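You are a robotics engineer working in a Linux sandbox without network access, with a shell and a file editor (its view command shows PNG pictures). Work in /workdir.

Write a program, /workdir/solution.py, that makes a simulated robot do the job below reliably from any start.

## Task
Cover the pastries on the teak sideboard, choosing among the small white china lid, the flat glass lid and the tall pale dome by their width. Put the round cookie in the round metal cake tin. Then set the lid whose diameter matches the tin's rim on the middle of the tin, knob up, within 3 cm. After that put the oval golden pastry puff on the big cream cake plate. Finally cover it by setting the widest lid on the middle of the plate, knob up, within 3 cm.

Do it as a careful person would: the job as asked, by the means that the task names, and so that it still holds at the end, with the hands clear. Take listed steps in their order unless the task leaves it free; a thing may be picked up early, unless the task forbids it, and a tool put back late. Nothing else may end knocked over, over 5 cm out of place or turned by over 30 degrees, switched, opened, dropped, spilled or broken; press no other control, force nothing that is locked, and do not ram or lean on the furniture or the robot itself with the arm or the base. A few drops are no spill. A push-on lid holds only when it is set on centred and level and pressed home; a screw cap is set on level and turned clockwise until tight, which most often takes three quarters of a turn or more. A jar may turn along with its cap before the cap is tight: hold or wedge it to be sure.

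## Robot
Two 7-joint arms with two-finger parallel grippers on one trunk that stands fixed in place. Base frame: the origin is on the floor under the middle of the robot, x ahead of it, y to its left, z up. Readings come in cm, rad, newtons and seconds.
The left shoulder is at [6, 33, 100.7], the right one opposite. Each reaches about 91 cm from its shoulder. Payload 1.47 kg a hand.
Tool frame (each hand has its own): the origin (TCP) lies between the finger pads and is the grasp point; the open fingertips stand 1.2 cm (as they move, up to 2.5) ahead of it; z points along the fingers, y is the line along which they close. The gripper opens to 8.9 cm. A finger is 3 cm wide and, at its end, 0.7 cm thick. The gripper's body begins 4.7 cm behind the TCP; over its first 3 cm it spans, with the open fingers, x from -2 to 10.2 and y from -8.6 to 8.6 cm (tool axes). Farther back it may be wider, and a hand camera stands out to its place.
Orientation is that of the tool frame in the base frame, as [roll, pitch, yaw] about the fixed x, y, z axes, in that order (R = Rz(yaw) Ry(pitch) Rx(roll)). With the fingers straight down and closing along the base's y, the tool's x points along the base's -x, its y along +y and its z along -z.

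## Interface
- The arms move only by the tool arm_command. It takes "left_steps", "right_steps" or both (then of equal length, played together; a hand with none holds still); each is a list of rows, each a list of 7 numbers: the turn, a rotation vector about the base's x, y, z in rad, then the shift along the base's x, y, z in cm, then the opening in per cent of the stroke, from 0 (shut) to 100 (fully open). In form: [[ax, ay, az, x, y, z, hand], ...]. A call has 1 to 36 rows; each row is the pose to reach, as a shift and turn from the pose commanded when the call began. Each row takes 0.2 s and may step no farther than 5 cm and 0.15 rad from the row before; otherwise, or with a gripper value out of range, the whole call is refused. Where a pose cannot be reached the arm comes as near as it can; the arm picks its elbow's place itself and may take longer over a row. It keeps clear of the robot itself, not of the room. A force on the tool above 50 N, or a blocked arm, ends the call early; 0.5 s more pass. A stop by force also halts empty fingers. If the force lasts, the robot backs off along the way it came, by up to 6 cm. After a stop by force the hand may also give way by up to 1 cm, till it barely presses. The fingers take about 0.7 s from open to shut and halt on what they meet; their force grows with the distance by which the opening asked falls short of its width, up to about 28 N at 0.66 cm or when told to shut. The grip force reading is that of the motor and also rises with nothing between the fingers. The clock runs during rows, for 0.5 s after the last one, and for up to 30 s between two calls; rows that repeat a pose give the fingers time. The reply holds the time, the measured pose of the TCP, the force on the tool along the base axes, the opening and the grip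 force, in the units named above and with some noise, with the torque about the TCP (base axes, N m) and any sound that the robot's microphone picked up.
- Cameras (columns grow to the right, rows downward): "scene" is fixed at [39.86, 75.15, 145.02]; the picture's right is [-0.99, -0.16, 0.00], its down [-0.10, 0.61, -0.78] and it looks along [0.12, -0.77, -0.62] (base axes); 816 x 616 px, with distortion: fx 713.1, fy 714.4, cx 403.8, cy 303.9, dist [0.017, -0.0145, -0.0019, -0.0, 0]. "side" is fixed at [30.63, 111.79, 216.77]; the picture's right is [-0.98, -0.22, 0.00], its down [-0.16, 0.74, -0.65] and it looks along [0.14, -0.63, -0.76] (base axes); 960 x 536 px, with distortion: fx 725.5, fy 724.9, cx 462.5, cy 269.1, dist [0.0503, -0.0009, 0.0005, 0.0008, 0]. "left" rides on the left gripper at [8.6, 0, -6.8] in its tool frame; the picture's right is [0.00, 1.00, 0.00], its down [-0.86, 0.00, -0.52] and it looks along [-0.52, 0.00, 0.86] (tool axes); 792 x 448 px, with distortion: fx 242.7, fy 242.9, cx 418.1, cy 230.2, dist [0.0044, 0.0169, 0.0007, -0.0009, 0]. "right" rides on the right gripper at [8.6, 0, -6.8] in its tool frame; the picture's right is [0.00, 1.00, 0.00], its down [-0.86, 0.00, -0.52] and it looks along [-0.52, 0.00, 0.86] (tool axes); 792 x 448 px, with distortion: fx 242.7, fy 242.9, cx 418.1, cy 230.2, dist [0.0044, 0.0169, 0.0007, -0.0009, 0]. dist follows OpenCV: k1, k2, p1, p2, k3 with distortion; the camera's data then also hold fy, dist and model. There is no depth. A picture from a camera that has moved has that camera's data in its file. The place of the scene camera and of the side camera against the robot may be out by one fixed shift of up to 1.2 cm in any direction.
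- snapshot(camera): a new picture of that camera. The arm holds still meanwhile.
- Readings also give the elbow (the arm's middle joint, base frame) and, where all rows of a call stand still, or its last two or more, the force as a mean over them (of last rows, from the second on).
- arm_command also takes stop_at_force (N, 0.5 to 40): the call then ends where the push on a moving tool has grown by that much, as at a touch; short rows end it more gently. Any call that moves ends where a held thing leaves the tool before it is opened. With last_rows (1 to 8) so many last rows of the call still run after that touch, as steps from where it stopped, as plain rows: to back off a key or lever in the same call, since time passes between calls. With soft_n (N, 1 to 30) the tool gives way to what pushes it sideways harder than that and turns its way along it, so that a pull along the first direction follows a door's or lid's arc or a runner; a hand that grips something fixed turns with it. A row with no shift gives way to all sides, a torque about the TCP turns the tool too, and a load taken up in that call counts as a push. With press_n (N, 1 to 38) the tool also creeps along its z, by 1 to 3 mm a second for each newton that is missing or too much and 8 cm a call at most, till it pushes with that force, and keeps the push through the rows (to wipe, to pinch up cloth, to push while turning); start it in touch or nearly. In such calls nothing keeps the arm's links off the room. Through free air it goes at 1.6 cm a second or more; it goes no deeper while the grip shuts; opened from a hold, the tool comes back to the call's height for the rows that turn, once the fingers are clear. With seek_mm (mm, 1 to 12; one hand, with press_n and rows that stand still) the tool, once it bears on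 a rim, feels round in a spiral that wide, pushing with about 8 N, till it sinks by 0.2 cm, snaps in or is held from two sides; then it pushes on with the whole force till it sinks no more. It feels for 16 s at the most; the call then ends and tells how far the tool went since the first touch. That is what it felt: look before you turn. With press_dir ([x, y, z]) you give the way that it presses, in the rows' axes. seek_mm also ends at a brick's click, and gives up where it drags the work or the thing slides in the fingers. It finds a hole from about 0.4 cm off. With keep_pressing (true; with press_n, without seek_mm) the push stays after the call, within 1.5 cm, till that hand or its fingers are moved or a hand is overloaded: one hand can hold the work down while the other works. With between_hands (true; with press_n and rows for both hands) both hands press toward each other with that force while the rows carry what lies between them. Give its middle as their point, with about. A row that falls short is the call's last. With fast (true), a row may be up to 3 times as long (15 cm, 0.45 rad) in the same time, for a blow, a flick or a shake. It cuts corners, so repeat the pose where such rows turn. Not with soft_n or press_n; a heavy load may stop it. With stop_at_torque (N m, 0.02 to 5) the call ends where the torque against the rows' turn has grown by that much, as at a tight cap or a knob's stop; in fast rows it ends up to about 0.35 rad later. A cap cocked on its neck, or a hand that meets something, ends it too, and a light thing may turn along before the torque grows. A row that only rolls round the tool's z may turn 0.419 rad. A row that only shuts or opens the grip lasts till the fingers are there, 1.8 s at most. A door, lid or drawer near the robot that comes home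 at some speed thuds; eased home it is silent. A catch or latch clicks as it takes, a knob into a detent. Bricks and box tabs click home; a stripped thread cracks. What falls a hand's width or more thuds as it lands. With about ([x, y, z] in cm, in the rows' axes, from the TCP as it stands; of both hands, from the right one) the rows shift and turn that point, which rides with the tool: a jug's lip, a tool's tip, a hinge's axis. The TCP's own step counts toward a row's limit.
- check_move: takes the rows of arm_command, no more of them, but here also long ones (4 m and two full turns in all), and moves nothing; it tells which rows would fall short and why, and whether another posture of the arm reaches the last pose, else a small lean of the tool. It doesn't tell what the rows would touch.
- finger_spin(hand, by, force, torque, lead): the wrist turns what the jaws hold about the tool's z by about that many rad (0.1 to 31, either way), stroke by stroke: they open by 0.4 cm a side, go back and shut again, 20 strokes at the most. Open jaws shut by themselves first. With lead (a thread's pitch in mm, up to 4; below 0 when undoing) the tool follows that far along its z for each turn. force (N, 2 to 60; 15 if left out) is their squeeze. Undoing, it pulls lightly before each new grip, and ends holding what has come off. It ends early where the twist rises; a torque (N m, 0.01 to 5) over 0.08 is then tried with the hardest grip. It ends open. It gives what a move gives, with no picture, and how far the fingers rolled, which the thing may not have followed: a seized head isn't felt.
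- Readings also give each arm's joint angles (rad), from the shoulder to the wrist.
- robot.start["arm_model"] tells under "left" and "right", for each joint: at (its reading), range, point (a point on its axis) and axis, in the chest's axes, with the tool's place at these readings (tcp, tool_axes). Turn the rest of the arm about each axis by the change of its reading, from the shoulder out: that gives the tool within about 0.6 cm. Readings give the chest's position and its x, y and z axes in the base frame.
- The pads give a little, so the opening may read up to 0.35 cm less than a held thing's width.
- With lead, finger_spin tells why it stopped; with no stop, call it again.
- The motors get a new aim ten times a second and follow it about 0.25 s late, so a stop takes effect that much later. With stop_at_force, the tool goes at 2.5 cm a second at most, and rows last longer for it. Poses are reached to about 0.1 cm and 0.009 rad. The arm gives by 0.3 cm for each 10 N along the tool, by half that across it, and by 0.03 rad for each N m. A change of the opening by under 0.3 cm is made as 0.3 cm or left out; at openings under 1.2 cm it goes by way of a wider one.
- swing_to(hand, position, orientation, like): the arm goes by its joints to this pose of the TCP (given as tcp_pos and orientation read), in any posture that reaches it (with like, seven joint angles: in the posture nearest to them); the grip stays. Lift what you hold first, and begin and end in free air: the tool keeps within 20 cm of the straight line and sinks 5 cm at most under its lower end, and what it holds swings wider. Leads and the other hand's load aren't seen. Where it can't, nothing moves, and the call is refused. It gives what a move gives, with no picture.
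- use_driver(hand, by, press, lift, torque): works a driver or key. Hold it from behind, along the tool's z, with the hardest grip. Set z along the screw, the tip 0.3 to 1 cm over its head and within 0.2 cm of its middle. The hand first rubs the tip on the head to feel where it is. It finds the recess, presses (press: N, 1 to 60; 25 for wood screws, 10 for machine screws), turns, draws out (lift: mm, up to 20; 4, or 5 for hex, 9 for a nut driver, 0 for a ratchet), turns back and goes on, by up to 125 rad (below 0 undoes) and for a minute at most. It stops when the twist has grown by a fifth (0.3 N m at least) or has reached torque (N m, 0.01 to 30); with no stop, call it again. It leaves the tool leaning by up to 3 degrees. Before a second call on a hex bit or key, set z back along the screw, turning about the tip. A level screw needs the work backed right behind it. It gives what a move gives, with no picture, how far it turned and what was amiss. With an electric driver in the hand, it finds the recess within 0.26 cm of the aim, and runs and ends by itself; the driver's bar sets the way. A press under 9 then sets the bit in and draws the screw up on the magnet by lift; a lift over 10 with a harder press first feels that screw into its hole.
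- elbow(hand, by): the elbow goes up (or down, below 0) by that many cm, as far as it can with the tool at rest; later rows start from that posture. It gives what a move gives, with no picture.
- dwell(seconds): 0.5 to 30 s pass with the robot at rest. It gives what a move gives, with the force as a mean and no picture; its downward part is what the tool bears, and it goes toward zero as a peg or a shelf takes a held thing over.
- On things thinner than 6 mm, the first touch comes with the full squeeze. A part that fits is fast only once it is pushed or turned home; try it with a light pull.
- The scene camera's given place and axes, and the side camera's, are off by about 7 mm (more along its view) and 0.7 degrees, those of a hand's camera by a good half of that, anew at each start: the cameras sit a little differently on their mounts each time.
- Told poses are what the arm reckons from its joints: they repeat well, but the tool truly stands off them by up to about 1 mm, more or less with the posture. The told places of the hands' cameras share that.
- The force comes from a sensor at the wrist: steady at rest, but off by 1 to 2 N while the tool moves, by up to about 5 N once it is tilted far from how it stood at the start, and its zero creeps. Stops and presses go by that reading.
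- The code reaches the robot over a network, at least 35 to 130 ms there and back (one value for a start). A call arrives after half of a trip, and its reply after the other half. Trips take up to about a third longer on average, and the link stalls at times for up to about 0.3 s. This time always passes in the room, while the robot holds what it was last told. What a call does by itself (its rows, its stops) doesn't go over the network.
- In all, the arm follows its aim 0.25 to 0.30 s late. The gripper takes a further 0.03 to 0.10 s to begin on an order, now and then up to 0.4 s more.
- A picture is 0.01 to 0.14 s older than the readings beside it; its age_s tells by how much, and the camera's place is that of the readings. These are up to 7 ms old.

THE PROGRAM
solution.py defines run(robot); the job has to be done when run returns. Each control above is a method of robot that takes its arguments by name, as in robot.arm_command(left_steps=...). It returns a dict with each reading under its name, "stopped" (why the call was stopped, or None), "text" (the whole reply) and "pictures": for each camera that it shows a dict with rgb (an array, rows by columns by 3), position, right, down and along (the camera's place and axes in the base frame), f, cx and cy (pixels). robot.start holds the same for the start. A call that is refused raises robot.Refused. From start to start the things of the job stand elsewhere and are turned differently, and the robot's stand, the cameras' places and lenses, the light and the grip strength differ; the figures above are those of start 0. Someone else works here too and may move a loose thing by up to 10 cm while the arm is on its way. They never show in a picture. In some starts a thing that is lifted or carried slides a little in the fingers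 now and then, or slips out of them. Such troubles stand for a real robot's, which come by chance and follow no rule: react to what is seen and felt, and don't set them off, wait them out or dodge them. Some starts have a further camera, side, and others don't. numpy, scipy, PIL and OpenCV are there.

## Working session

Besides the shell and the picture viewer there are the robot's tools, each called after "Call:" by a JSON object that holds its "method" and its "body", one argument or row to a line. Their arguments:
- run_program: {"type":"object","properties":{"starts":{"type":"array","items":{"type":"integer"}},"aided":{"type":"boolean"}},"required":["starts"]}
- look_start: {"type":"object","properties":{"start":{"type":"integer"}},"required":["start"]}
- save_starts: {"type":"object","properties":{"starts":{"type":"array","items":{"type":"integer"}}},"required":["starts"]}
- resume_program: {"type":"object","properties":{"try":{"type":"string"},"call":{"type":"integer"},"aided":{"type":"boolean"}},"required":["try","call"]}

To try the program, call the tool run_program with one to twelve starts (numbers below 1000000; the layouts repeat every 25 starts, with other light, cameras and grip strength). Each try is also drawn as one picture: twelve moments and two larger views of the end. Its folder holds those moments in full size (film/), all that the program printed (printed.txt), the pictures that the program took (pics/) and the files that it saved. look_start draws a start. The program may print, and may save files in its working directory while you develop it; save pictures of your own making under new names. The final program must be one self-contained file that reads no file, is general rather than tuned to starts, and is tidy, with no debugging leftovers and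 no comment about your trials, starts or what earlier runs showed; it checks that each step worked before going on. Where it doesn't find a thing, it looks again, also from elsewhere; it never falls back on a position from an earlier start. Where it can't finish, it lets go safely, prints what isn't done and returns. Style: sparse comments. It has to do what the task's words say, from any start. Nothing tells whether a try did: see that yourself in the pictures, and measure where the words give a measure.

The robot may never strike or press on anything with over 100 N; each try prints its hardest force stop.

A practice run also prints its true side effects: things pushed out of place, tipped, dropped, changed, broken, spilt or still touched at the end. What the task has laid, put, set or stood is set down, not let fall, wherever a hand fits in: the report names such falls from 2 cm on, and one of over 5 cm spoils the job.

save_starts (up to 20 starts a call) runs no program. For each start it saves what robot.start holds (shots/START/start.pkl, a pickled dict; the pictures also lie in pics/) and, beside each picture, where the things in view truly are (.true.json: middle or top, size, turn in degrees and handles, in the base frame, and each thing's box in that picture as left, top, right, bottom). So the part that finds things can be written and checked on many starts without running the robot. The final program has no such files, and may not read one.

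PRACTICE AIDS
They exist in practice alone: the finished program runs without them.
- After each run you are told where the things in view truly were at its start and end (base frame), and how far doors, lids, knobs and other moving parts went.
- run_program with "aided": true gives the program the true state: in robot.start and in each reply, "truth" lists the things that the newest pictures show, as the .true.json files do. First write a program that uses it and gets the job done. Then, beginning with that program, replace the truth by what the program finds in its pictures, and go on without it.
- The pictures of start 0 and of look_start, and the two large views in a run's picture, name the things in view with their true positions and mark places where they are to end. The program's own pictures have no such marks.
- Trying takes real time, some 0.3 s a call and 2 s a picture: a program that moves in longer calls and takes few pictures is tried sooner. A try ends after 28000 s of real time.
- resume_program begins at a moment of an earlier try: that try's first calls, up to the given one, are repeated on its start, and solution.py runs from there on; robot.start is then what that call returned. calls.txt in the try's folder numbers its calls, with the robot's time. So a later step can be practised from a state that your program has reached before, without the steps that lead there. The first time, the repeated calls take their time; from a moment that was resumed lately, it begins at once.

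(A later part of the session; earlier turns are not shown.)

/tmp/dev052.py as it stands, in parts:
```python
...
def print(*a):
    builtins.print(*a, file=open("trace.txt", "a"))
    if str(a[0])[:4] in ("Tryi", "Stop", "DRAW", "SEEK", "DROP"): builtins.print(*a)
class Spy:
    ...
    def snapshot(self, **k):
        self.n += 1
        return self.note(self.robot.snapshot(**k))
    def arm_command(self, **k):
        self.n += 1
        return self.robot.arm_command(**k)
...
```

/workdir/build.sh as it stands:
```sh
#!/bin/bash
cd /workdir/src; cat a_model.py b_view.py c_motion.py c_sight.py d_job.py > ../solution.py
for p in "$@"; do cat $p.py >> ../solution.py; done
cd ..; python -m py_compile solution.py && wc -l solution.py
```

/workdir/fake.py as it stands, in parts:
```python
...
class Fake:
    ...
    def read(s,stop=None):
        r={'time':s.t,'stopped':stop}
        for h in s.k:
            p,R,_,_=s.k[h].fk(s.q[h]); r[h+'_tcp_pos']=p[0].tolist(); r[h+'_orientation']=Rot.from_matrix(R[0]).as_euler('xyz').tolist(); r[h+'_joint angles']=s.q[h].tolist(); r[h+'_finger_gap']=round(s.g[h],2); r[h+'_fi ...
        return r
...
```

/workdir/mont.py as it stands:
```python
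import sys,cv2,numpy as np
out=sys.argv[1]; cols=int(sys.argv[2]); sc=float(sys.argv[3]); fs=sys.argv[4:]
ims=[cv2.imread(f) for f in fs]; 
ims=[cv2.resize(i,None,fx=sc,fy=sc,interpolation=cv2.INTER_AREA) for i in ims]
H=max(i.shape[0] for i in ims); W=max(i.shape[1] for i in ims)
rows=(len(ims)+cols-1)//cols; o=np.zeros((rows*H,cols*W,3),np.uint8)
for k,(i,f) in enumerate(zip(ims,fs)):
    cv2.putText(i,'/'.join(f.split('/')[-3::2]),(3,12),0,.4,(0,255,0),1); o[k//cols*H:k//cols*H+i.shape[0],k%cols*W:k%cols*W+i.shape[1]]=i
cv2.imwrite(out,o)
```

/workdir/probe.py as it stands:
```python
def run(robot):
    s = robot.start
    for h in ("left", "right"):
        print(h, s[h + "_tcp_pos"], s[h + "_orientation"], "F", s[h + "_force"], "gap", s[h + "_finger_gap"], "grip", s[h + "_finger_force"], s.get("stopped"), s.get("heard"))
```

```bash
cd /workdir; ./build.sh dev aided_tail; cat runs/076_start5035/calls.txt | head -60 | tr '\n' ';' | sed 's/ s arm_command/a/g; s/ s snapshot/S/g'; ls runs/076_start5035/pics | grep png | head -50 | tr '\n' ' '
```

```text
1301 solution.py
1 9.6a;2 14.4a;3 14.5S;4 23.5a;5 23.6S;6 23.7S;7 23.9S;8 28.8a;9 28.8S;10 30.8a;11 32.9a;12 33.6a;13 33.9S;14 34.1S;15 34.2S;16 36.9a;17 38.4a;18 39.4a;19 40.4a;20 41.5a;21 42.7a;22 47.0a;23 47.0S;24 47.1S;25 47.3S;26 48.7a;27 49.7a;28 50.9a;29 51.0S;30 51.2S;31 51.3S;32 57.7a;33 57.8S;34 57.9S;35 58.0S;36 63.1a;37 63.2S;38 65.0a;39 67.2a;40 68.0a;41 68.0S;42 68.1S;43 68.3S;44 71.1a;45 72.6a;46 74.1a;47 75.3a;48 78.2a;49 78.3S;50 78.4S;51 78.5S;52 81.6a;53 83.8a;54 85.0a;55 86.4a;56 87.6a;57 87.7S;58 87.8S;59 87.9S;60 94.4a;000_left.png 000_right.png 000_scene.png 000_side.png 004_right.png 007_right.png 008_scene.png 009_side.png 012_right.png 016_right.png 018_scene.png 019_side.png 029_right.png 030_scene.png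 031_side.png 035_right.png 036_scene.png 037_side.png 040_right.png 041_scene.png 042_side.png 045_right.png 049_right.png 050_scene.png 051_side.png 058_right.png 059_scene.png 060_side.png 067_right.png 068_scene.png 069_side.png 072_right.png 073_scene.png 074_side.png 077_right.png 079_right.png 080_scene.png 081_side.png 087_right.png 088_scene.png 089_side.png 096_right.png 097_scene.png 098_side.png 101_right.png 102_scene.png 103_side.png 105_right.png 107_right.png 108_scene.png 
```

Call:
{"method": "run_program", "body": {
  "starts": [5035],
  "aided": true
}}

```text
start 5035: the program ran to its end; ended at 218 s after 160 calls; force stops 0; side effects: none; picture: runs/077_start5035/film.png
truly, at the start (base frame, cm): cashew cookie middle [28.6, -43.6, 83.4], turned 121.0 degrees; round cake tin middle [45.3, -38.2, 86.0], turned -135.0 degrees; glass pot lid middle [60.1, -51.6, 85.2], turned -135.0 degrees; curry puff middle [22.4, -50.3, 84.3], turned 108.0 degrees; cake plate middle [65.8, -23.3, 83.9], turned -135.0 degrees; cake dome middle [41.6, -61.3, 89.5], turned -135.0 degrees; back blind slat middle [55.8, -67.2, 145.5], turned to 0.0 degrees (shut -2.0, open 70.0); back blind slat middle [50.4, -72.6, 145.5], turned to 0.0 degrees (shut -2.0, open 70.0); back blind slat middle [61.2, -61.8, 145.5], turned to 0.0 degrees (shut -2.0, open 70.0); back blind slat middle [45.0, -78.0, 145.5], turned to 0.0 degrees (shut -2.0, open 70.0); china mug lid middle [70.0, -3.5, 84.5], turned -135.0 degrees
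truly, at the end (base frame, cm): cashew cookie middle [45.5, -38.2, 83.7], turned -150.0 degrees; round cake tin middle [45.3, -38.2, 86.0], turned -135.0 degrees; glass pot lid middle [45.5, -37.9, 91.2], turned -147.0 degrees; curry puff middle [27.8, -57.2, 84.3], turned 108.0 degrees; cake plate middle [65.8, -23.3, 83.9], turned -135.0 degrees; cake dome middle [41.6, -61.3, 89.5], turned -135.0 degrees; big black oven door middle [-3.1, -70.9, 103.1], turned to 0.0 degrees (shut 0.0, open 88.0)
truly, parts that move: back blind slat turns from -2 (shut) to 70 (open) degrees: 0 at the start, 0 to 0 on the way, 0 at the end; back blind slat turns from -2 (shut) to 70 (open) degrees: 0 at the start, 0 to 0 on the way, 0 at the end; back blind slat turns from -2 (shut) to 70 (open) degrees: 0 at the start, 0 to 0 on the way, 0 at the end; back blind slat turns from -2 (shut) to 70 (open) degrees: 0 at the start, 0 to 0 on the way, 0 at the end; big black oven door turns from 0 (shut) to 88 (open) degrees: 0 at the start, 0 to 0 on the way, 0 at the end; teak sideboard eighth door turns from 0 (shut) to 100 (open) degrees: 0 at the start, 0 to 0 on the way, 0 at the end
DRAW puff [ 27.49 -57.22  83.  ] [ 28.43 -45.81  83.  ]
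Trying again: the puff is out of reach
SEEK puff
DRAW puff [ 27.75 -57.33  83.  ] [ 28.52 -46.08  83.  ]
Trying again: the puff is out of reach
SEEK puff
DRAW puff [ 27.74 -57.29  83.  ] [ 28.52 -46.05  83.  ]
Trying again: the puff is out of reach
SEEK puff
DRAW puff [ 27.73 -57.29  83.  ] [ 28.51 -46.05  83.  ]
Trying again: the puff is out of reach
SEEK puff
DRAW puff [ 27.76 -57.31  83.  ] [ 28.54 -46.06  83.  ]
Trying again: the puff is out of reach
SEEK puff
DRAW puff [ 27.74 -57.29  83.  ] [ 28.52 -46.05  83.  ]
Trying again: the puff is out of reach
SEEK puff
DRAW puff [ 27.73 -57.34  83.  ] [ 28.42 -45.92  83.  ]
Trying again: the puff is out of reach
SEEK puff
DRAW puff [ 27.76 -57.31  83.  ] [ 28.54 -46.07  83.  ]
Trying again: the puff is out of reach
SEEK puff
DRAW puff [ 27.72 -57.28  83.  ] [ 28.5  -45.91  83.  ]
Trying again: the puff is out of reach
SEEK puff
DRAW puff [ 27.73 -57.32  83.  ] [ 28.51 -45.87  83.  ]
Trying again: the puff is out of reach
SEEK puff
Stopped: the puff could not be brought to the plate. Not done: puff onto the plate; widest lid on the plate.
```

```bash
cd /workdir && grep -v FIT runs/077_start5035/trace.txt | cut -c1-210 | head -75
```

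```text
#1 7.9 l n12 [ 26.54  35.11 112.98] [   0.    2. -160.] F[-0.4, -0.4, 0.2] gap 8.88 0.1N  
#2 12.6 r n20 [ 47.21 -32.43 111.34] [  0.  21. -50.] F[0.5, -0.1, -0.3] gap 8.88 0.0N  
ROOM [ 14.05 -50.35   0.  ] -45.0 {'scene': array([ 0.09, -0.48, -0.39]), 'right': array([ 0.05,  0.07, -0.23]), 'left': array([-0.2 , -0.3 ,  0.23]), 'side': array([-0.12, -0.51, -0.22])} {'left': np.float64(0
PLAN cookie right cost 81.6 hd -176 tilt 27 roll 0 swing 84 shy 0.0 short 0.1 aside [-0.03 -1.83] span 4.9 skew 4 V [0. 0.] H [-0.  0.  6.  6.  6.  6.  7.  7.  7.  7.] cpu 0.27
PLAN    binds s9:0.5@15/b15 miss 0.04 @ 2 of 18
PLAN cookie left cost 1157.7 hd 64 tilt -29 roll 0 swing 30 shy 0.0 short 0.2 aside [1.08 1.93] span 4.9 skew 64 V [0. 0.] H [-0.  0.  6.  6.  6.  6.  7.  7.  7.  7.] cpu 0.38
PLAN    binds s9:0.4@15/b20 miss 0.07 @ 7 of 18
PLAN cookie right cost 85.7 hd -173 tilt 27 roll 0 swing 91 shy 0.0 short 0.3 aside [-2.14 -2.43] span 4.9 skew 7 V [0. 0.] H [-0.  0.  6.  6.  6.  6.  7.  7.  7.  7.] cpu 0.87
PLAN    binds s9:0.3@15/b15 miss 0.09 @ 2 of 18
PLAN cookie left cost 1140.7 hd -117 tilt 29 roll 0 swing 28 shy 0.0 short 0.7 aside [2.26 2.13] span 4.9 skew 63 V [0. 0.] H [-0.  0.  6.  6.  6.  6.  7.  7.  7.  7.] cpu 1.10
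PLAN    binds s9:0.1@15/b15 miss 0.08 @ 7 of 18
CHOSE cookie r82
#4 20.9 r n19 [ 31.18 -45.23  95.06] [  -0.   26. -175.] F[0.1, 0.1, -0.5] gap 6.47 0.2N  
#8 25.9 r n3 [ 28.86 -43.38  88.49] [   0.   27. -176.] F[-0.2, 0.3, -0.4] gap 6.47 0.1N  
#10 27.8 r n6 [ 28.35 -43.44  86.49] [  -0.   27. -176.] F[-0.6, 0.4, -0.2] gap 6.47 0.1N  
#11 29.9 r n8 [ 28.39 -43.46  85.5 ] [  -0.   27. -176.] F[0.2, 0.4, -0.2] gap 6.47 0.3N in row 7 (right hand): the force on the tool changed by as much as was asked; the commanded pose now l 
#12 30.7 r n1 [ 28.34 -43.44  85.62] [  -0.   27. -176.] F[0.0, 0.3, -0.7] gap 6.47 0.1N  
#16 33.5 r n1 [ 28.4  -43.44  85.74] [   0.   26. -175.] F[1.2, -0.5, 2.3] gap 5.02 0.4N  
#17 35.0 r n1 [ 28.37 -43.4   85.77] [   0.   26. -175.] F[0.0, -1.3, 2.8] gap 4.88 4.2N  
#18 36.0 r n1 [ 28.29 -43.42  85.69] [  -0.   27. -175.] F[-0.3, 0.4, 0.8] gap 5.41 0.1N  
#19 37.0 r n1 [ 28.39 -43.39  85.74] [  -0.   27. -175.] F[0.7, 1.2, 2.7] gap 4.88 9.3N  
#20 38.2 r n3 [ 28.28 -43.5   86.62] [   0.   27. -175.] F[-0.3, 0.7, -0.4] gap 4.88 10.1N  
#21 39.4 r n3 [ 28.28 -43.4   88.39] [  -0.   26. -176.] F[-0.3, 0.3, -0.5] gap 4.88 10.3N  
#22 43.7 r n18 [ 45.46 -38.39  93.23] [ -0.  27. -88.] F[-0.3, 0.4, -0.9] gap 4.88 9.6N  
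#26 47.1 r n11 [ 45.37 -38.39  87.79] [ -0.  27. -88.] F[0.1, 0.4, -0.9] gap 4.88 9.3N  
#27 49.2 r n8 [ 45.46 -38.42  86.48] [ -0.  27. -88.] F[-0.3, 0.4, -0.5] gap 4.88 9.5N  
#28 50.6 r n4 [ 45.46 -38.41  86.31] [ -0.  27. -88.] F[-0.1, 0.4, -0.2] gap 4.88 9.9N  
#29 51.6 r n1 [ 45.46 -38.42  86.31] [ -0.  27. -88.] F[-0.3, 0.4, 0.0] gap 5.84 0.0N  
#30 52.8 r n3 [ 45.29 -36.16  95.71] [  0.  27. -88.] F[0.4, -0.3, 0.0] gap 5.84 0.1N  
PLAN glass lid right cost 172.6 hd -3 tilt 35 roll 0 swing 95 shy 0.2 short 1.0 aside [-2.69 -4.37] span 3.5 skew -3 V [ 1.4  2.1  6.5 18. ] H [3. 3. 3. 3. 3. 3. 3. 3. 3. 3.] cpu 0.43
PLAN    binds s0:-0.5@2/b20 s2:0.6@0/b31 s14:0.1@2/b19 miss 4.65 @ 0 of 21
PLAN glass lid left cost 4224.8 hd -62 tilt 59 roll 0 swing -62 shy 0.4 short 0.1 aside [-0.08 -0.16] span 3.5 skew -62 V [ 1.4  2.1  6.5 18. ] H [3. 3. 3. 3. 3. 3. 3. 3. 3. 3.] cpu 0.52
PLAN    binds s10:-1.1@1/b9 miss 10.08 @ 1 of 19
PLAN glass lid right cost 31.1 hd -20 tilt 39 roll 0 swing -78 shy 0.4 short 0.3 aside [1.54 0.63] span 3.5 skew -20 V [ 1.4  2.1  6.5 18. ] H [3. 3. 3. 3. 3. 3. 3. 3. 3. 3.] cpu 1.56
CHOSE glass lid r31!
PLAN glass lid right cost 34.7 hd -27 tilt 42 roll 0 swing -12 shy 0.2 short 0.0 aside [ 1.28 -0.59] span 3.5 skew -27 V [] H [0. 0. 0. 0. 1. 1. 1. 1. 1. 1.] cpu 0.30
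PLAN glass lid left cost 4270.9 hd -47 tilt 64 roll 0 swing -26 shy 0.4 short 0.0 aside [0.3  0.48] span 3.5 skew -47 V [] H [0. 0. 0. 0. 1. 1. 1. 1. 1. 1.] cpu 0.36
PLAN    binds s10:-1.0@13/b13 miss 10.13 @ 1 of 15
CHOSE glass lid r35
#34 61.1 r n11 [ 57.53 -50.28  96.86] [  0.  41. -27.] F[0.0, -0.2, -0.2] gap 5.84 0.0N  
#38 65.7 r n2 [ 58.46 -50.39  90.87] [ -0.  41. -26.] F[0.1, -0.2, -0.4] gap 5.84 0.1N  
#40 67.9 r n7 [ 59.41 -51.18  88.36] [  0.  42. -27.] F[-0.3, 0.2, -0.5] gap 5.84 0.0N  
#44 70.9 r n1 [ 59.4  -51.21  88.34] [  0.  42. -27.] F[-0.1, 0.1, -0.2] gap 3.53 27.9N  
#45 71.7 r n1 [ 59.46 -51.19  88.34] [  0.  42. -27.] F[-0.4, -0.1, 0.1] gap 3.53 28.0N  
#46 72.5 r n1 [ 59.52 -51.2   88.37] [  0.  41. -27.] F[0.1, -0.3, -0.1] gap 3.53 28.1N  
#47 75.2 r n10 [ 60.79 -47.09  89.65] [ -0.  41. -41.] F[0.0, -0.3, -2.7] gap 3.53 28.1N  
#48 76.2 r n2 [ 60.73 -47.07  90.12] [ -0.  41. -41.] F[0.3, 0.1, -2.7] gap 3.53 27.0N  
#49 77.4 r n3 [ 60.82 -47.06  88.83] [ -0.  41. -41.] F[0.1, 0.0, -2.5] gap 3.53 27.8N  
#50 79.2 r n8 [ 60.81 -47.11  88.38] [  0.  41. -41.] F[0.1, -0.2, -2.3] gap 3.53 27.7N in row 6 (right hand): the force on the tool changed by as much as was asked; the commanded pose now l 
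#51 80.2 r n1 [ 60.77 -47.07  88.37] [ -0.  42. -41.] F[0.3, 0.0, 0.0] gap 5.54 0.0N  
#52 81.5 r n3 [ 58.21 -44.86  97.08] [ -0.  42. -41.] F[-0.1, 0.0, -0.1] gap 5.54 0.0N  
PLAN glass lid right cost 25.5 hd -100 tilt 60 roll 0 swing 24 shy 0.0 short 0.4 aside [-0.33  0.17] span 3.5 skew 80 V [ 4.5  5.   3.4 13.7] H [3. 3. 3. 3. 3. 3. 3. 3. 3. 3.] cpu 0.37
PLAN glass lid left cost 3129.0 hd -56 tilt 57 roll 0 swing -60 shy 0.3 short 0.0 aside [-0.16  0.1 ] span 3.5 skew -56 V [ 4.5  5.   3.4 13.7] H [3. 3. 3. 3. 3. 3. 3. 3. 3. 3.] cpu 0.44
PLAN    binds s10:-1.6@1/b19 s11:0.2@4/b11 miss 7.86 @ 1 of 18
CHOSE glass lid r25
#56 87.9 r n12 [ 62.4  -41.78  95.09] [   0.   60. -100.] F[-0.2, 0.5, 0.2] gap 5.97 0.1N  
#60 92.0 r n2 [ 61.64 -45.78  90.05] [ -1.  60. -99.] F[0.5, 0.4, 0.2] gap 5.97 0.1N  
#62 94.1 r n7 [ 61.45 -47.29  87.92] [   0.   60. -100.] F[0.0, 0.2, -0.2] gap 5.97 0.1N  
#66 97.8 r n1 [ 61.47 -47.27  88.01] [   0.   60. -100.] F[0.1, -0.1, 0.2] gap 3.46 27.8N  
#67 99.0 r n3 [ 61.45 -47.34  89.08] [   0.   60. -100.] F[-0.3, -0.1, -2.6] gap 3.46 28.3N  
#68 103.0 r n17 [ 64.97 -33.55  93.37] [ -0.  60. -99.] F[0.0, -0.1, -2.7] gap 3.46 28.0N  
#69 105.8 r n11 [ 45.45 -37.57  96.56] [   0.   61. -100.] F[-0.1, -0.1, -2.9] gap 3.46 27.4N  
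#73 107.4 r n2 [ 45.45 -37.56  95.89] [   0.   61. -100.] F[-0.3, 0.0, -2.7] gap 3.46 27.6N  
#74 108.6 r n3 [ 45.46 -37.55  94.52] [   0.   61. -100.] F[0.1, 0.2, -2.5] gap 3.46 27.5N  
#75 110.3 r n8 [ 45.5  -37.53  94.  ] [   0.   61. -100.] F[0.0, 0.2, -0.7] gap 3.46 27.1N in row 6 (right hand): the force on the tool changed by as much as was asked; the commanded pose now l 
#76 111.4 r n1 [ 45.49 -37.54  94.01] [   0.   61. -100.] F[-0.1, -0.1, -0.6] gap 5.48 0.0N  
#77 112.6 r n3 [ 46.21 -33.28 101.52] [   0.   60. -100.] F[0.1, -0.2, -0.6] gap 5.48 0.1N  
PLAN puff right cost 82.6 hd -178 tilt 42 roll 5 swing 87 shy 0.0 short 0.1 aside [-0.84  0.33] span 6.7 skew 73 V [4.6 1.3 6.  2.6] H [-0.  6. 10. 10. 10. 10.  7.  2.  2.  2.] cpu 0.36
PLAN    binds s1:0.9@2/b0 s2:1.3@3/b31 s15:0.1@5/b5 miss 0.04 @ 0 of 20
PLAN puff left cost 127.6 hd -120 tilt 57 roll 7 swing 27 shy 0.0 short 0.7 aside [1.52 4.83] span 5.4 skew -49 V [4.6 1.3 6.  2.6] H [-0.  6. 10. 10. 10. 10.  7.  2.  2.  2.] cpu 0.39
PLAN    binds s9:0.6@7/b9 s13:0.5@7/b9 miss 0.02 @ 15 of 19
PLAN puff right cost 81.5 hd -174 tilt 41 roll 6 swing 96 shy 0.0 short 0.1 aside [-0.4   1.52] span 6.7 skew 77 V [4.6 1.3 6.  2.6] H [-0.  6. 10. 10. 10. 10.  7.  2.  2.  2.] cpu 1.10
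PLAN    binds s1:1.1@2/b0 s2:1.1@3/b31 s15:0.0@5/b5 miss 0.04 @ 0 of 20
PLAN puff left cost 131.1 hd -94 tilt 56 roll -12 swing 21 shy 0.0 short 0.1 aside [1.03 1.76] span 4.9 skew -23 V [4.6 1.3 6.  2.6] H [-0.  6. 10. 10. 10. 10.  7.  2.  2.  2.] cpu 1.26
PLAN    binds miss 0.05 @ 15 of 19
```

```bash
cd /workdir && p=runs/076_start5035/pics; python mont.py m.png 3 0.62 $p/016_right.png $p/029_right.png $p/035_right.png $p/018_scene.png $p/030_scene.png $p/059_scene.png
```

```text
(no output)
```

View /workdir/m.png

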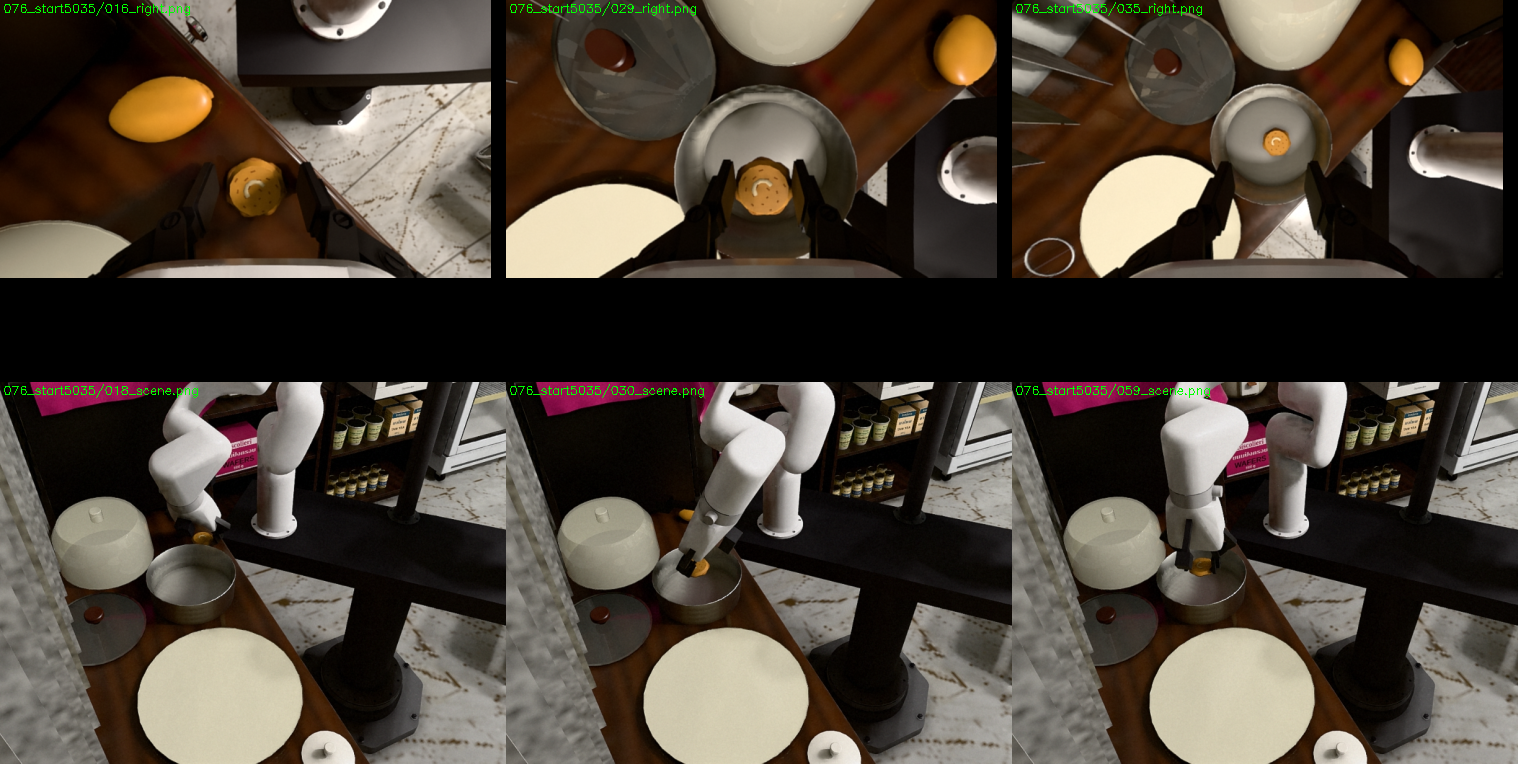

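```bash
cd /workdir && cp probe.py solution.py; grep -v FIT runs/077_start5035/trace.txt | cut -c1-200 | sed -n 76,112p; grep -E "FIT puff" runs/077_start5035/trace.txt | sed -n '12,20p' | cut -c1-150
```

```text
CHOSE puff r82!
PLAN puff right cost 114.8 hd -184 tilt 37 roll 10 swing 17 shy 0.0 short 0.3 aside [0.67 3.06] span 6.6 skew 67 V [] H [0. 0. 0. 0. 1. 1. 1. 1. 1. 1.] cpu 0.29
PLAN    binds s1:0.9@3/b0 s2:-0.0@3/b31 s9:0.6@14/b19 s13:-0.0@14/b19 miss 0.1 @ 2 of 17
PLAN puff left cost 117.8 hd -111 tilt 57 roll -4 swing 23 shy 0.0 short 0.1 aside [-0.08  3.28] span 5.4 skew -41 V [] H [0. 0. 0. 0. 1. 1. 1. 1. 1. 1.] cpu 0.32
PLAN    binds s9:0.8@14/b5 s13:1.0@12/b5 miss 0.05 @ 14 of 16
PLAN puff right cost 96.0 hd -161 tilt 39 roll -3 swing -29 shy 0.0 short 0.7 aside [-0.78 -1.38] span 6.8 skew 89 V [] H [0. 0. 0. 0. 1. 1. 1. 1. 1. 1.] cpu 0.87
PLAN    binds s1:1.3@2/b20 s2:0.4@3/b31 s9:1.3@14/b19 s13:1.1@14/b19 s15:0.3@14/b8 miss 0.03 @ 5 of 17
PLAN puff left cost 115.1 hd -111 tilt 56 roll -3 swing 25 shy 0.0 short 0.5 aside [2.59 2.8 ] span 5.4 skew -41 V [] H [0. 0. 0. 0. 1. 1. 1. 1. 1. 1.] cpu 0.95
PLAN    binds s9:0.9@14/b5 s13:1.1@12/b5 miss 0.01 @ 2 of 16
CHOSE puff r96!
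#81 122.2 r n10 [ 25.58 -51.1   94.35] [  -3.   39. -161.] F[-0.2, -0.1, -0.2] gap 8.42 0.1N  
#85 126.5 r n2 [ 23.57 -49.92  88.34] [  -3.   39. -161.] F[-0.6, 0.7, -0.8] gap 8.42 0.0N  
#87 128.0 r n3 [ 26.03 -49.34  95.47] [  -3.   39. -161.] F[-0.3, 0.6, -0.3] gap 8.42 0.1N  
PLAN puff right cost 483.5 hd -186 tilt 22 roll 11 swing 85 shy 0.0 short 0.6 aside [-0.69  0.44] span 6.4 skew 63 V [-0.2  5.   1.   9.3] H [-0.  6. 10. 10. 10. 10.  7.  2.  2.  2.] cpu 0.33
PLAN    binds s1:-0.1@2/b0 s2:-1.3@2/b32 s3:1.4@3/b31 s4:-1.3@2/b30 s15:-1.6@2/b19 miss 0.04 @ 8 of 20
PLAN puff left cost 1615.6 hd -94 tilt 57 roll -5 swing -1 shy 0.0 short 1.0 aside [ 0.09 -1.56] span 4.7 skew -25 V [-0.2  5.   1.   9.3] H [-0.  6. 10. 10. 10. 10.  7.  2.  2.  2.] cpu 0.37
PLAN    binds miss 3.75 @ 1 of 18
PLAN puff right cost 464.9 hd -187 tilt 21 roll 11 swing 72 shy 0.0 short 0.0 aside [1.12 1.21] span 6.4 skew 63 V [-0.2  5.   1.   9.3] H [-0.  6. 10. 10. 10. 10.  7.  2.  2.  2.] cpu 0.93
PLAN    binds s1:-0.0@2/b0 s2:-1.4@2/b32 s3:1.2@3/b31 s4:-1.5@2/b30 s15:-1.5@2/b19 miss 0.04 @ 8 of 20
PLAN puff left cost 1607.7 hd -82 tilt 57 roll -14 swing 54 shy 0.0 short 0.6 aside [-1.1  -2.32] span 4.5 skew -12 V [-0.2  5.   1.   9.3] H [-0.  6. 10. 10. 10. 10.  7.  2.  2.  2.] cpu 1.07
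PLAN    binds miss 3.63 @ 1 of 18
CHOSE puff r465!
PLAN puff right cost 625.7 hd -175 tilt 29 roll 10 swing -3 shy 0.0 short 0.0 aside [-1.91 -1.81] span 6.7 skew 74 V [] H [0. 0. 0. 0. 1. 1. 1. 1. 1. 1.] cpu 0.25
PLAN    binds s1:0.2@2/b20 s2:-0.4@2/b32 s4:0.8@2/b30 s13:1.4@14/b19 s15:-2.3@2/b7 miss 0.04 @ 6 of 17
PLAN puff left cost 1542.2 hd -82 tilt 57 roll -14 swing 16 shy 0.0 short 0.4 aside [ 2.22 -1.03] span 4.4 skew -12 V [] H [0. 0. 0. 0. 1. 1. 1. 1. 1. 1.] cpu 0.32
PLAN    binds s15:0.6@14/b0 miss 11.9 @ 14 of 15
PLAN puff right cost 610.8 hd -187 tilt 25 roll 8 swing 3 shy 0.0 short 0.0 aside [-0.15  0.46] span 6.4 skew 63 V [] H [0. 0. 0. 0. 1. 1. 1. 1. 1. 1.] cpu 0.77
PLAN    binds s1:-0.3@2/b5 s2:-0.8@2/b32 s4:-1.5@2/b30 s15:-2.1@2/b19 miss 0.04 @ 7 of 17
PLAN puff left cost 1532.3 hd -116 tilt 57 roll 14 swing 11 shy 0.0 short 0.0 aside [ 0.51 -1.62] span 5.0 skew -46 V [] H [0. 0. 0. 0. 1. 1. 1. 1. 1. 1.] cpu 1.00
PLAN    binds s9:1.3@13/b8 s13:1.2@13/b8 s15:0.1@13/b0 miss 10.89 @ 14 of 15
CHOSE puff r611!
DRAW puff [ 27.49 -57.22  83.  ] [ 28.43 -45.81  83.  ]
Trying again: the puff is out of reach
SEEK puff
#91 137.5 r n11 [ 27.86 -42.83 108.18] [ -0.  32. -87.] F[-0.3, 0.1, -0.4] gap 8.42 0.0N  
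PLAN puff right cost 499.3 hd -186 tilt 22 roll 12 swing 57 shy 0.0 short 0.0 aside [ 0.47 -0.28] span 6.5 skew 64 V [-0.8  5.   1.1  8.8] H [-0.  6. 10. 10. 10. 10.  7.  2.  2.  2.] cpu 0.31
PLAN    binds s1:0.2@2/b0 s2:-1.1@3/b31 s4:-0.7@2/b30 s15:-1.7@2/b7 miss 0.07 @ 4 of 20
   FIT puff v1 #84 0.91 (was 0.85) [ 22.05 -50.29  83.  ] yaw 109 lean [0. 0.] moved 0.5 err 0.4 tilt 0 cpu 0.0
   FIT puff v1 #86 0.42 (was 0.00) [ 27.84 -57.14  83.  ] yaw 108 lean [0. 0.] moved 9.0 err 0.1 tilt 0 cpu 0.2
   FIT puff v3 #90 1.26 (was 1.22) [ 27.49 -57.22  83.  ] yaw 110 lean [0. 0.] moved 0.4 err 0.3 tilt 0 cpu 0.1
   FIT puff v1 #90 0.79 (was 0.76) [ 27.5  -57.18  83.  ] yaw 111 lean [0. 0.] moved 0.0 err 0.3 tilt 0 cpu 0.0
   FIT puff v3 #94 1.40 (was 1.39) [ 27.75 -57.34  83.  ] yaw 112 lean [0. 0.] moved 0.3 err 0.2 tilt 0 cpu 0.5
   FIT puff v3 #97 1.40 (was 1.39) [ 27.75 -57.33  83.  ] yaw 110 lean [0. 0.] moved 0.0 err 0.1 tilt 0 cpu 0.1
   FIT puff v1 #97 0.91 (was 0.91) [ 27.81 -57.38  83.  ] yaw 109 lean [0. 0.] moved 0.1 err 0.2 tilt 0 cpu 0.0
   FIT puff v3 #101 1.39 (was 1.39) [ 27.74 -57.3   83.  ] yaw 112 lean [0. 0.] moved 0.0 err 0.1 tilt 0 cpu 0.5
   FIT puff v3 #104 1.40 (was 1.39) [ 27.74 -57.29  83.  ] yaw 112 lean [0. 0.] moved 0.0 err 0.1 tilt 0 cpu 0.1
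```

Call:
{"method": "resume_program", "body": {
  "try": "076_start5035",
  "call": 22
}}

```text
start 5035: the program ran to its end; ended at 47 s after 0 calls; force stops 0; side effects: fresh cookie is still touched; picture: runs/078_start5035/film.png
truly, at the start (base frame, cm): cashew cookie middle [28.6, -43.6, 83.4], turned 121.0 degrees; round cake tin middle [45.3, -38.2, 86.0], turned -135.0 degrees; glass pot lid middle [60.1, -51.6, 85.2], turned -135.0 degrees; curry puff middle [22.4, -50.3, 84.3], turned 108.0 degrees; cake plate middle [65.8, -23.3, 83.9], turned -135.0 degrees; cake dome middle [41.6, -61.3, 89.5], turned -135.0 degrees; back blind slat middle [55.8, -67.2, 145.5], turned to 0.0 degrees (shut -2.0, open 70.0); back blind slat middle [50.4, -72.6, 145.5], turned to 0.0 degrees (shut -2.0, open 70.0); back blind slat middle [61.2, -61.8, 145.5], turned to 0.0 degrees (shut -2.0, open 70.0); back blind slat middle [45.0, -78.0, 145.5], turned to 0.0 degrees (shut -2.0, open 70.0); china mug lid middle [70.0, -3.5, 84.5], turned -135.0 degrees
truly, at the end (base frame, cm): cashew cookie middle [45.5, -38.1, 91.0], turned -153.0 degrees; round cake tin middle [45.3, -38.2, 86.0], turned -135.0 degrees; glass pot lid middle [60.1, -51.6, 85.2], turned -135.0 degrees; curry puff middle [22.4, -50.3, 84.3], turned 108.0 degrees; cake plate middle [65.8, -23.3, 83.9], turned -135.0 degrees; cake dome middle [41.6, -61.3, 89.5], turned -135.0 degrees; thai tea box middle [46.7, -35.5, 52.1], turned -127.0 degrees; thai tea box middle [37.2, -44.8, 52.1], turned -127.0 degrees; china mug lid middle [70.0, -3.5, 84.5], turned -135.0 degrees; drinking glass middle [86.3, -19.8, 88.8], turned -135.0 degrees
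truly, parts that move: back blind slat turns from -2 (shut) to 70 (open) degrees: 0 at the start, 0 to 0 on the way, 0 at the end; back blind slat turns from -2 (shut) to 70 (open) degrees: 0 at the start, 0 to 0 on the way, 0 at the end; back blind slat turns from -2 (shut) to 70 (open) degrees: 0 at the start, 0 to 0 on the way, 0 at the end; back blind slat turns from -2 (shut) to 70 (open) degrees: 0 at the start, 0 to 0 on the way, 0 at the end; big black oven door turns from 0 (shut) to 88 (open) degrees: 0 at the start, 0 to 0 on the way, 0 at the end; teak sideboard eighth door turns from 0 (shut) to 100 (open) degrees: 0 at the start, 0 to 0 on the way, 0 at the end
left [26.55, 35.07, 113.03] [-3.14, -0.04, -2.801] F [-0.3, -0.1, 0.0] gap 8.88 grip 0.1 None None
right [45.46, -38.41, 93.28] [3.138, -0.45, -1.621] F [0.1, -0.2, -0.5] gap 4.79 grip 8.2 None None
```

Call:
{"method": "resume_program", "body": {
  "try": "076_start5035",
  "call": 26
}}

```text
start 5035: the program ran to its end; ended at 50 s after 0 calls; force stops 0; side effects: fresh cookie was dropped, not set down; cashew cookie was let fall 7 cm into its place; picture: runs/079_start5035/film.png
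truly, at the start (base frame, cm): cashew cookie middle [28.6, -43.6, 83.4], turned 121.0 degrees; round cake tin middle [45.3, -38.2, 86.0], turned -135.0 degrees; glass pot lid middle [60.1, -51.6, 85.2], turned -135.0 degrees; curry puff middle [22.4, -50.3, 84.3], turned 108.0 degrees; cake plate middle [65.8, -23.3, 83.9], turned -135.0 degrees; cake dome middle [41.6, -61.3, 89.5], turned -135.0 degrees; back blind slat middle [55.8, -67.2, 145.5], turned to 0.0 degrees (shut -2.0, open 70.0); back blind slat middle [50.4, -72.6, 145.5], turned to 0.0 degrees (shut -2.0, open 70.0); back blind slat middle [61.2, -61.8, 145.5], turned to 0.0 degrees (shut -2.0, open 70.0); back blind slat middle [45.0, -78.0, 145.5], turned to 0.0 degrees (shut -2.0, open 70.0); china mug lid middle [70.0, -3.5, 84.5], turned -135.0 degrees
truly, at the end (base frame, cm): cashew cookie middle [44.5, -38.2, 83.7], turned -150.0 degrees; round cake tin middle [45.3, -38.2, 86.0], turned -135.0 degrees; glass pot lid middle [60.1, -51.6, 85.2], turned -135.0 degrees; curry puff middle [22.4, -50.3, 84.3], turned 108.0 degrees; cake plate middle [65.8, -23.3, 83.9], turned -135.0 degrees; cake dome middle [41.6, -61.3, 89.5], turned -135.0 degrees; china mug lid middle [70.0, -3.5, 84.5], turned -135.0 degrees; drinking glass middle [86.3, -19.8, 88.8], turned -135.0 degrees
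truly, parts that move: back blind slat turns from -2 (shut) to 70 (open) degrees: 0 at the start, 0 to 0 on the way, 0 at the end; back blind slat turns from -2 (shut) to 70 (open) degrees: 0 at the start, 0 to 0 on the way, 0 at the end; back blind slat turns from -2 (shut) to 70 (open) degrees: 0 at the start, 0 to 0 on the way, 0 at the end; back blind slat turns from -2 (shut) to 70 (open) degrees: 0 at the start, 0 to 0 on the way, 0 at the end
left [26.55, 35.06, 113.03] [-3.14, -0.04, -2.801] F [-0.1, -0.2, 0.1] gap 8.88 grip 0.1 None None
right [45.44, -38.34, 87.82] [-3.142, -0.452, -1.621] F [0.0, 0.2, -0.2] gap 4.39 grip 0.2 None None
```

```bash
cd /workdir && cat > expd.py <<'EOF'
import numpy as np
from scipy.spatial.transform import Rotation
def run(robot):
    s = robot.start; hand = "right"; g = ASK
    def go(rows):
        return robot.arm_command(**{hand + "_steps": [[0, 0, 0, *r, 100 * g / 8.88] for r in rows]})
    def show(r):
        t = [t for t in robot.snapshot(camera=hand)["truth"] if "cookie" in t["name"]][0]
        R = Rotation.from_euler("xyz", r[hand + "_orientation"]).as_matrix()
        print(f"{r['time']:.1f} gap {r[hand + '_finger_gap']} {r[hand + '_finger_force']}N rel {((np.array(t['centre']) - r[hand + '_tcp_pos']) @ R).round(2)} z {t['centre'][2]} tilt {t['tilt']} yaw {t['yaw']} {r['stopped'] or ''}")
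    print(s[hand + "_finger_gap"], s[hand + "_finger_force"]); show(s)
    show(go([[0, 0, 0.35], [0, 0, 0.7], [0, 0, 1.05]]))
    show(go([[0, 0, 0.5], [0, 0, 1], [0, 0, 1.5]]))
    for k in range(12):
        r = go([[0.5, 0, 0], [1, 0, 0], [1.5, 0, 0], [1, 0, 0], [0.5, 0, 0], [0, 0, 0]]); show(r)
        if r[hand + "_finger_force"] < 1: break
ASK = 4.45
EOF
cp expd.py solution.py; sed -n 16,22p runs/076_start5035/calls.txt
```

```text
16 36.9 s arm_command
17 38.4 s arm_command
18 39.4 s arm_command
19 40.4 s arm_command
20 41.5 s arm_command
21 42.7 s arm_command
22 47.0 s arm_command
```

Call:
{"method": "resume_program", "body": {
  "try": "076_start5035",
  "call": 19,
  "aided": true
}}

```text
start 5035: the program ran to its end; ended at 66 s after 29 calls; force stops 0; side effects: fresh cookie is still touched; picture: runs/080_start5035/film.png
truly, at the start (base frame, cm): cashew cookie middle [28.6, -43.6, 83.4], turned 121.0 degrees; round cake tin middle [45.3, -38.2, 86.0], turned -135.0 degrees; glass pot lid middle [60.1, -51.6, 85.2], turned -135.0 degrees; curry puff middle [22.4, -50.3, 84.3], turned 108.0 degrees; cake plate middle [65.8, -23.3, 83.9], turned -135.0 degrees; cake dome middle [41.6, -61.3, 89.5], turned -135.0 degrees; back blind slat middle [55.8, -67.2, 145.5], turned to 0.0 degrees (shut -2.0, open 70.0); back blind slat middle [50.4, -72.6, 145.5], turned to 0.0 degrees (shut -2.0, open 70.0); back blind slat middle [61.2, -61.8, 145.5], turned to 0.0 degrees (shut -2.0, open 70.0); back blind slat middle [45.0, -78.0, 145.5], turned to 0.0 degrees (shut -2.0, open 70.0); china mug lid middle [70.0, -3.5, 84.5], turned -135.0 degrees
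truly, at the end (base frame, cm): cashew cookie middle [28.6, -43.4, 85.9], turned 120.0 degrees; round cake tin middle [45.3, -38.2, 86.0], turned -135.0 degrees; glass pot lid middle [60.1, -51.6, 85.2], turned -135.0 degrees; curry puff middle [22.4, -50.3, 84.3], turned 108.0 degrees; cake plate middle [65.8, -23.3, 83.9], turned -135.0 degrees; cake dome middle [41.6, -61.3, 89.5], turned -135.0 degrees; thai tea box middle [37.2, -44.8, 52.1], turned -127.0 degrees; thai tea box middle [27.4, -54.4, 52.1], turned -142.0 degrees; thai tea box middle [46.7, -35.5, 52.1], turned -127.0 degrees; teak sideboard eighth door middle [28.3, -38.2, 45.7], turned to 0.0 degrees (shut 0.0, open 100.0); big black oven door middle [-3.1, -70.9, 103.1], turned to 0.0 degrees (shut 0.0, open 88.0)
truly, parts that move: back blind slat turns from -2 (shut) to 70 (open) degrees: 0 at the start, 0 to 0 on the way, 0 at the end; back blind slat turns from -2 (shut) to 70 (open) degrees: 0 at the start, 0 to 0 on the way, 0 at the end; back blind slat turns from -2 (shut) to 70 (open) degrees: 0 at the start, 0 to 0 on the way, 0 at the end; back blind slat turns from -2 (shut) to 70 (open) degrees: 0 at the start, 0 to 0 on the way, 0 at the end; big black oven door turns from 0 (shut) to 88 (open) degrees: 0 at the start, 0 to 0 on the way, 0 at the end; teak sideboard eighth door turns from 0 (shut) to 100 (open) degrees: 0 at the start, 0 to 0 on the way, 0 at the end
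4.85 9.4
40.4 gap 4.85 9.4N rel [-1.25 -0.04  1.93] z 83.5 tilt 0 yaw 120.0 
41.7 gap 4.85 9.2N rel [-1.35 -0.09  1.92] z 84.4 tilt 0 yaw 120.0 
43.0 gap 4.85 9.5N rel [-1.31 -0.02  1.96] z 85.9 tilt 0 yaw 120.0 
44.8 gap 4.85 10.1N rel [-1.23 -0.05  1.94] z 85.9 tilt 0 yaw 120.0 
46.8 gap 4.79 9.2N rel [-1.34 -0.02  1.93] z 85.8 tilt 5 yaw 120.0 
48.6 gap 4.79 9.0N rel [-1.33 -0.05  1.96] z 85.9 tilt 5 yaw 120.0 
50.5 gap 4.79 9.0N rel [-1.34 -0.05  1.92] z 85.9 tilt 5 yaw 120.0 
52.4 gap 4.79 8.6N rel [-1.28 -0.04  1.92] z 85.9 tilt 5 yaw 120.0 
54.3 gap 4.79 8.8N rel [-1.3  -0.02  1.92] z 85.9 tilt 5 yaw 120.0 
56.1 gap 4.79 9.0N rel [-1.32 -0.06  1.93] z 85.9 tilt 5 yaw 120.0 
58.0 gap 4.79 8.8N rel [-1.3  -0.09  1.88] z 85.9 tilt 5 yaw 120.0 
59.9 gap 4.79 9.3N rel [-1.36 -0.1   1.88] z 85.9 tilt 5 yaw 120.0 
61.8 gap 4.79 9.3N rel [-1.4  -0.05  1.92] z 85.8 tilt 5 yaw 120.0 
63.7 gap 4.79 8.4N rel [-1.29 -0.05  1.89] z 85.9 tilt 5 yaw 120.0 
65.5 gap 4.79 9.1N rel [-1.33 -0.04  1.96] z 85.9 tilt 5 yaw 120.0
```

```bash
cd /workdir && python - <<'EOF'
s=open('expd.py').read()
a=s.index("    show(go([[0, 0, 0.35]"); b=s.index("ASK = ")
s=s[:a]+"""    for k in range(8):
        r = go([[0, 0, 0]] * 2); show(r)
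        if r[hand + "_finger_force"] < 1: return
    for k in range(4):
        r = go([[0, 0, -0.5], [0, 0, -1], [0, 0, -1.3]]); show(r)
        if r[hand + "_finger_force"] < 1: return
"""+s[b:]
open('solution.py','w').write(s)
EOF
cat slips.py | head -30; cat slides.py | head -30
```

```text
import glob,re
n=0
for f in sorted(glob.glob('runs/*/trace.txt')):
    if f[5:8]<'014': continue
    cur=None; out=[]; lines=open(f).read().split('\n'); n+=1
    for i,l in enumerate(lines):
        if l.startswith('CHOSE') or l.startswith('PLAN ') and not 'binds' in l: cur=l.split()[1]
        if ('left the tool' in l) or l.startswith('DROP'):
            nxt=[m[0] for x in lines[i:i+14] if 'FIT '+str(cur) in x for m in [re.search(r'tilt \S+',x)] if m]
            z=re.search(r'\[(.*?)\]',l); z=z[1].split()[2] if z else '?'
            out.append(f"{'D' if l.startswith('DROP') else ''}{cur} z{z} "+(nxt[0] if nxt else ''))
    if out: print(f[5:-10],*out,sep=' | ')
print(n)
import glob,re,sys
for f in sorted(glob.glob('runs/*/trace.txt')):
    if f<'runs/'+(sys.argv[1] if len(sys.argv)>1 else '0'): continue
    name=None; z0=None; out=[]; prev=None
    for l in open(f):
        if l.startswith(('CHOSE','PLAN')) and not l.startswith('PLAN  '): name=l.split()[1]
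        m=re.match(r'#(\d+) ([\d.]+) (\w) n(\d+) \[(.*?)\] \[(.*?)\] F\[(.*?)\] gap ([\d.]+) ([\d.]+)N(.*)',l)
        if not m: continue
        n=int(m[4]); p=[float(x) for x in m[5].split()]; gap=float(m[8]); F=float(m[9]); fz=float(m[7].split(',')[2])
        if z0 is None and n==1 and F>1.5 and gap>1: z0=p[2]; k=0; fs=[]; rise=[]
        elif z0 is not None:
            if 'left the tool' in m[10] or F<1.5 and n>1: out.append(f'{name}:SLIP@{len(fs)}'); z0=None
            elif n==1 and F<1.5:
                if fs: out.append(f'{name}:{prev[2]-z0:.1f}'+(f'(f{fs[0]:.0f})' if name in('glass','dome') else ''))
                z0=None
            elif n>1: fs.append(fz)
        prev=p
    print(f[5:-10],*out)
```

Call:
{"method": "resume_program", "body": {
  "try": "076_start5035",
  "call": 22,
  "aided": true
}}

```text
start 5035: the program ran to its end; ended at 61 s after 25 calls; force stops 0; side effects: fresh cookie is still touched; picture: runs/081_start5035/film.png
truly, at the start (base frame, cm): cashew cookie middle [28.6, -43.6, 83.4], turned 121.0 degrees; round cake tin middle [45.3, -38.2, 86.0], turned -135.0 degrees; glass pot lid middle [60.1, -51.6, 85.2], turned -135.0 degrees; curry puff middle [22.4, -50.3, 84.3], turned 108.0 degrees; cake plate middle [65.8, -23.3, 83.9], turned -135.0 degrees; cake dome middle [41.6, -61.3, 89.5], turned -135.0 degrees; back blind slat middle [55.8, -67.2, 145.5], turned to 0.0 degrees (shut -2.0, open 70.0); back blind slat middle [50.4, -72.6, 145.5], turned to 0.0 degrees (shut -2.0, open 70.0); back blind slat middle [61.2, -61.8, 145.5], turned to 0.0 degrees (shut -2.0, open 70.0); back blind slat middle [45.0, -78.0, 145.5], turned to 0.0 degrees (shut -2.0, open 70.0); china mug lid middle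 [70.0, -3.5, 84.5], turned -135.0 degrees
truly, at the end (base frame, cm): cashew cookie middle [45.5, -38.2, 85.8], turned -153.0 degrees; round cake tin middle [45.3, -38.2, 86.0], turned -135.0 degrees; glass pot lid middle [60.1, -51.6, 85.2], turned -135.0 degrees; curry puff middle [22.4, -50.3, 84.3], turned 108.0 degrees; cake plate middle [65.8, -23.3, 83.9], turned -135.0 degrees; cake dome middle [41.6, -61.3, 89.5], turned -135.0 degrees; china mug lid middle [70.0, -3.5, 84.5], turned -135.0 degrees; drinking glass middle [86.3, -19.8, 88.8], turned -135.0 degrees
truly, parts that move: back blind slat turns from -2 (shut) to 70 (open) degrees: 0 at the start, 0 to 0 on the way, 0 at the end; back blind slat turns from -2 (shut) to 70 (open) degrees: 0 at the start, 0 to 0 on the way, 0 at the end; back blind slat turns from -2 (shut) to 70 (open) degrees: 0 at the start, 0 to 0 on the way, 0 at the end; back blind slat turns from -2 (shut) to 70 (open) degrees: 0 at the start, 0 to 0 on the way, 0 at the end
4.85 8.9
47.0 gap 4.85 8.9N rel [-1.33 -0.05  2.  ] z 90.9 tilt 0 yaw -153.0 
48.0 gap 4.85 9.8N rel [-1.34 -0.06  2.  ] z 90.9 tilt 0 yaw -153.0 
49.1 gap 4.85 9.9N rel [-1.34 -0.07  2.  ] z 90.9 tilt 0 yaw -153.0 
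50.2 gap 4.85 9.8N rel [-1.34 -0.07  2.  ] z 90.9 tilt 0 yaw -153.0 
51.3 gap 4.85 9.5N rel [-1.34 -0.07  2.  ] z 90.9 tilt 0 yaw -153.0 
52.4 gap 4.85 9.4N rel [-1.34 -0.07  2.  ] z 90.9 tilt 0 yaw -153.0 
53.5 gap 4.85 10.0N rel [-1.34 -0.07  2.  ] z 90.9 tilt 0 yaw -153.0 
54.5 gap 4.85 9.1N rel [-1.34 -0.07  2.  ] z 90.9 tilt 0 yaw -153.0 
55.6 gap 4.85 9.7N rel [-1.34 -0.06  2.  ] z 90.9 tilt 0 yaw -153.0 
56.9 gap 4.85 9.5N rel [-1.27 -0.05  1.92] z 89.7 tilt 0 yaw -153.0 
58.1 gap 4.85 9.6N rel [-1.22 -0.01  1.95] z 88.4 tilt 0 yaw -153.0 
59.5 gap 4.85 9.5N rel [-1.33 -0.04  1.92] z 87.1 tilt 0 yaw -153.0 
60.7 gap 4.85 10.3N rel [-1.21 -0.    1.96] z 85.8 tilt 0 yaw -153.0
```

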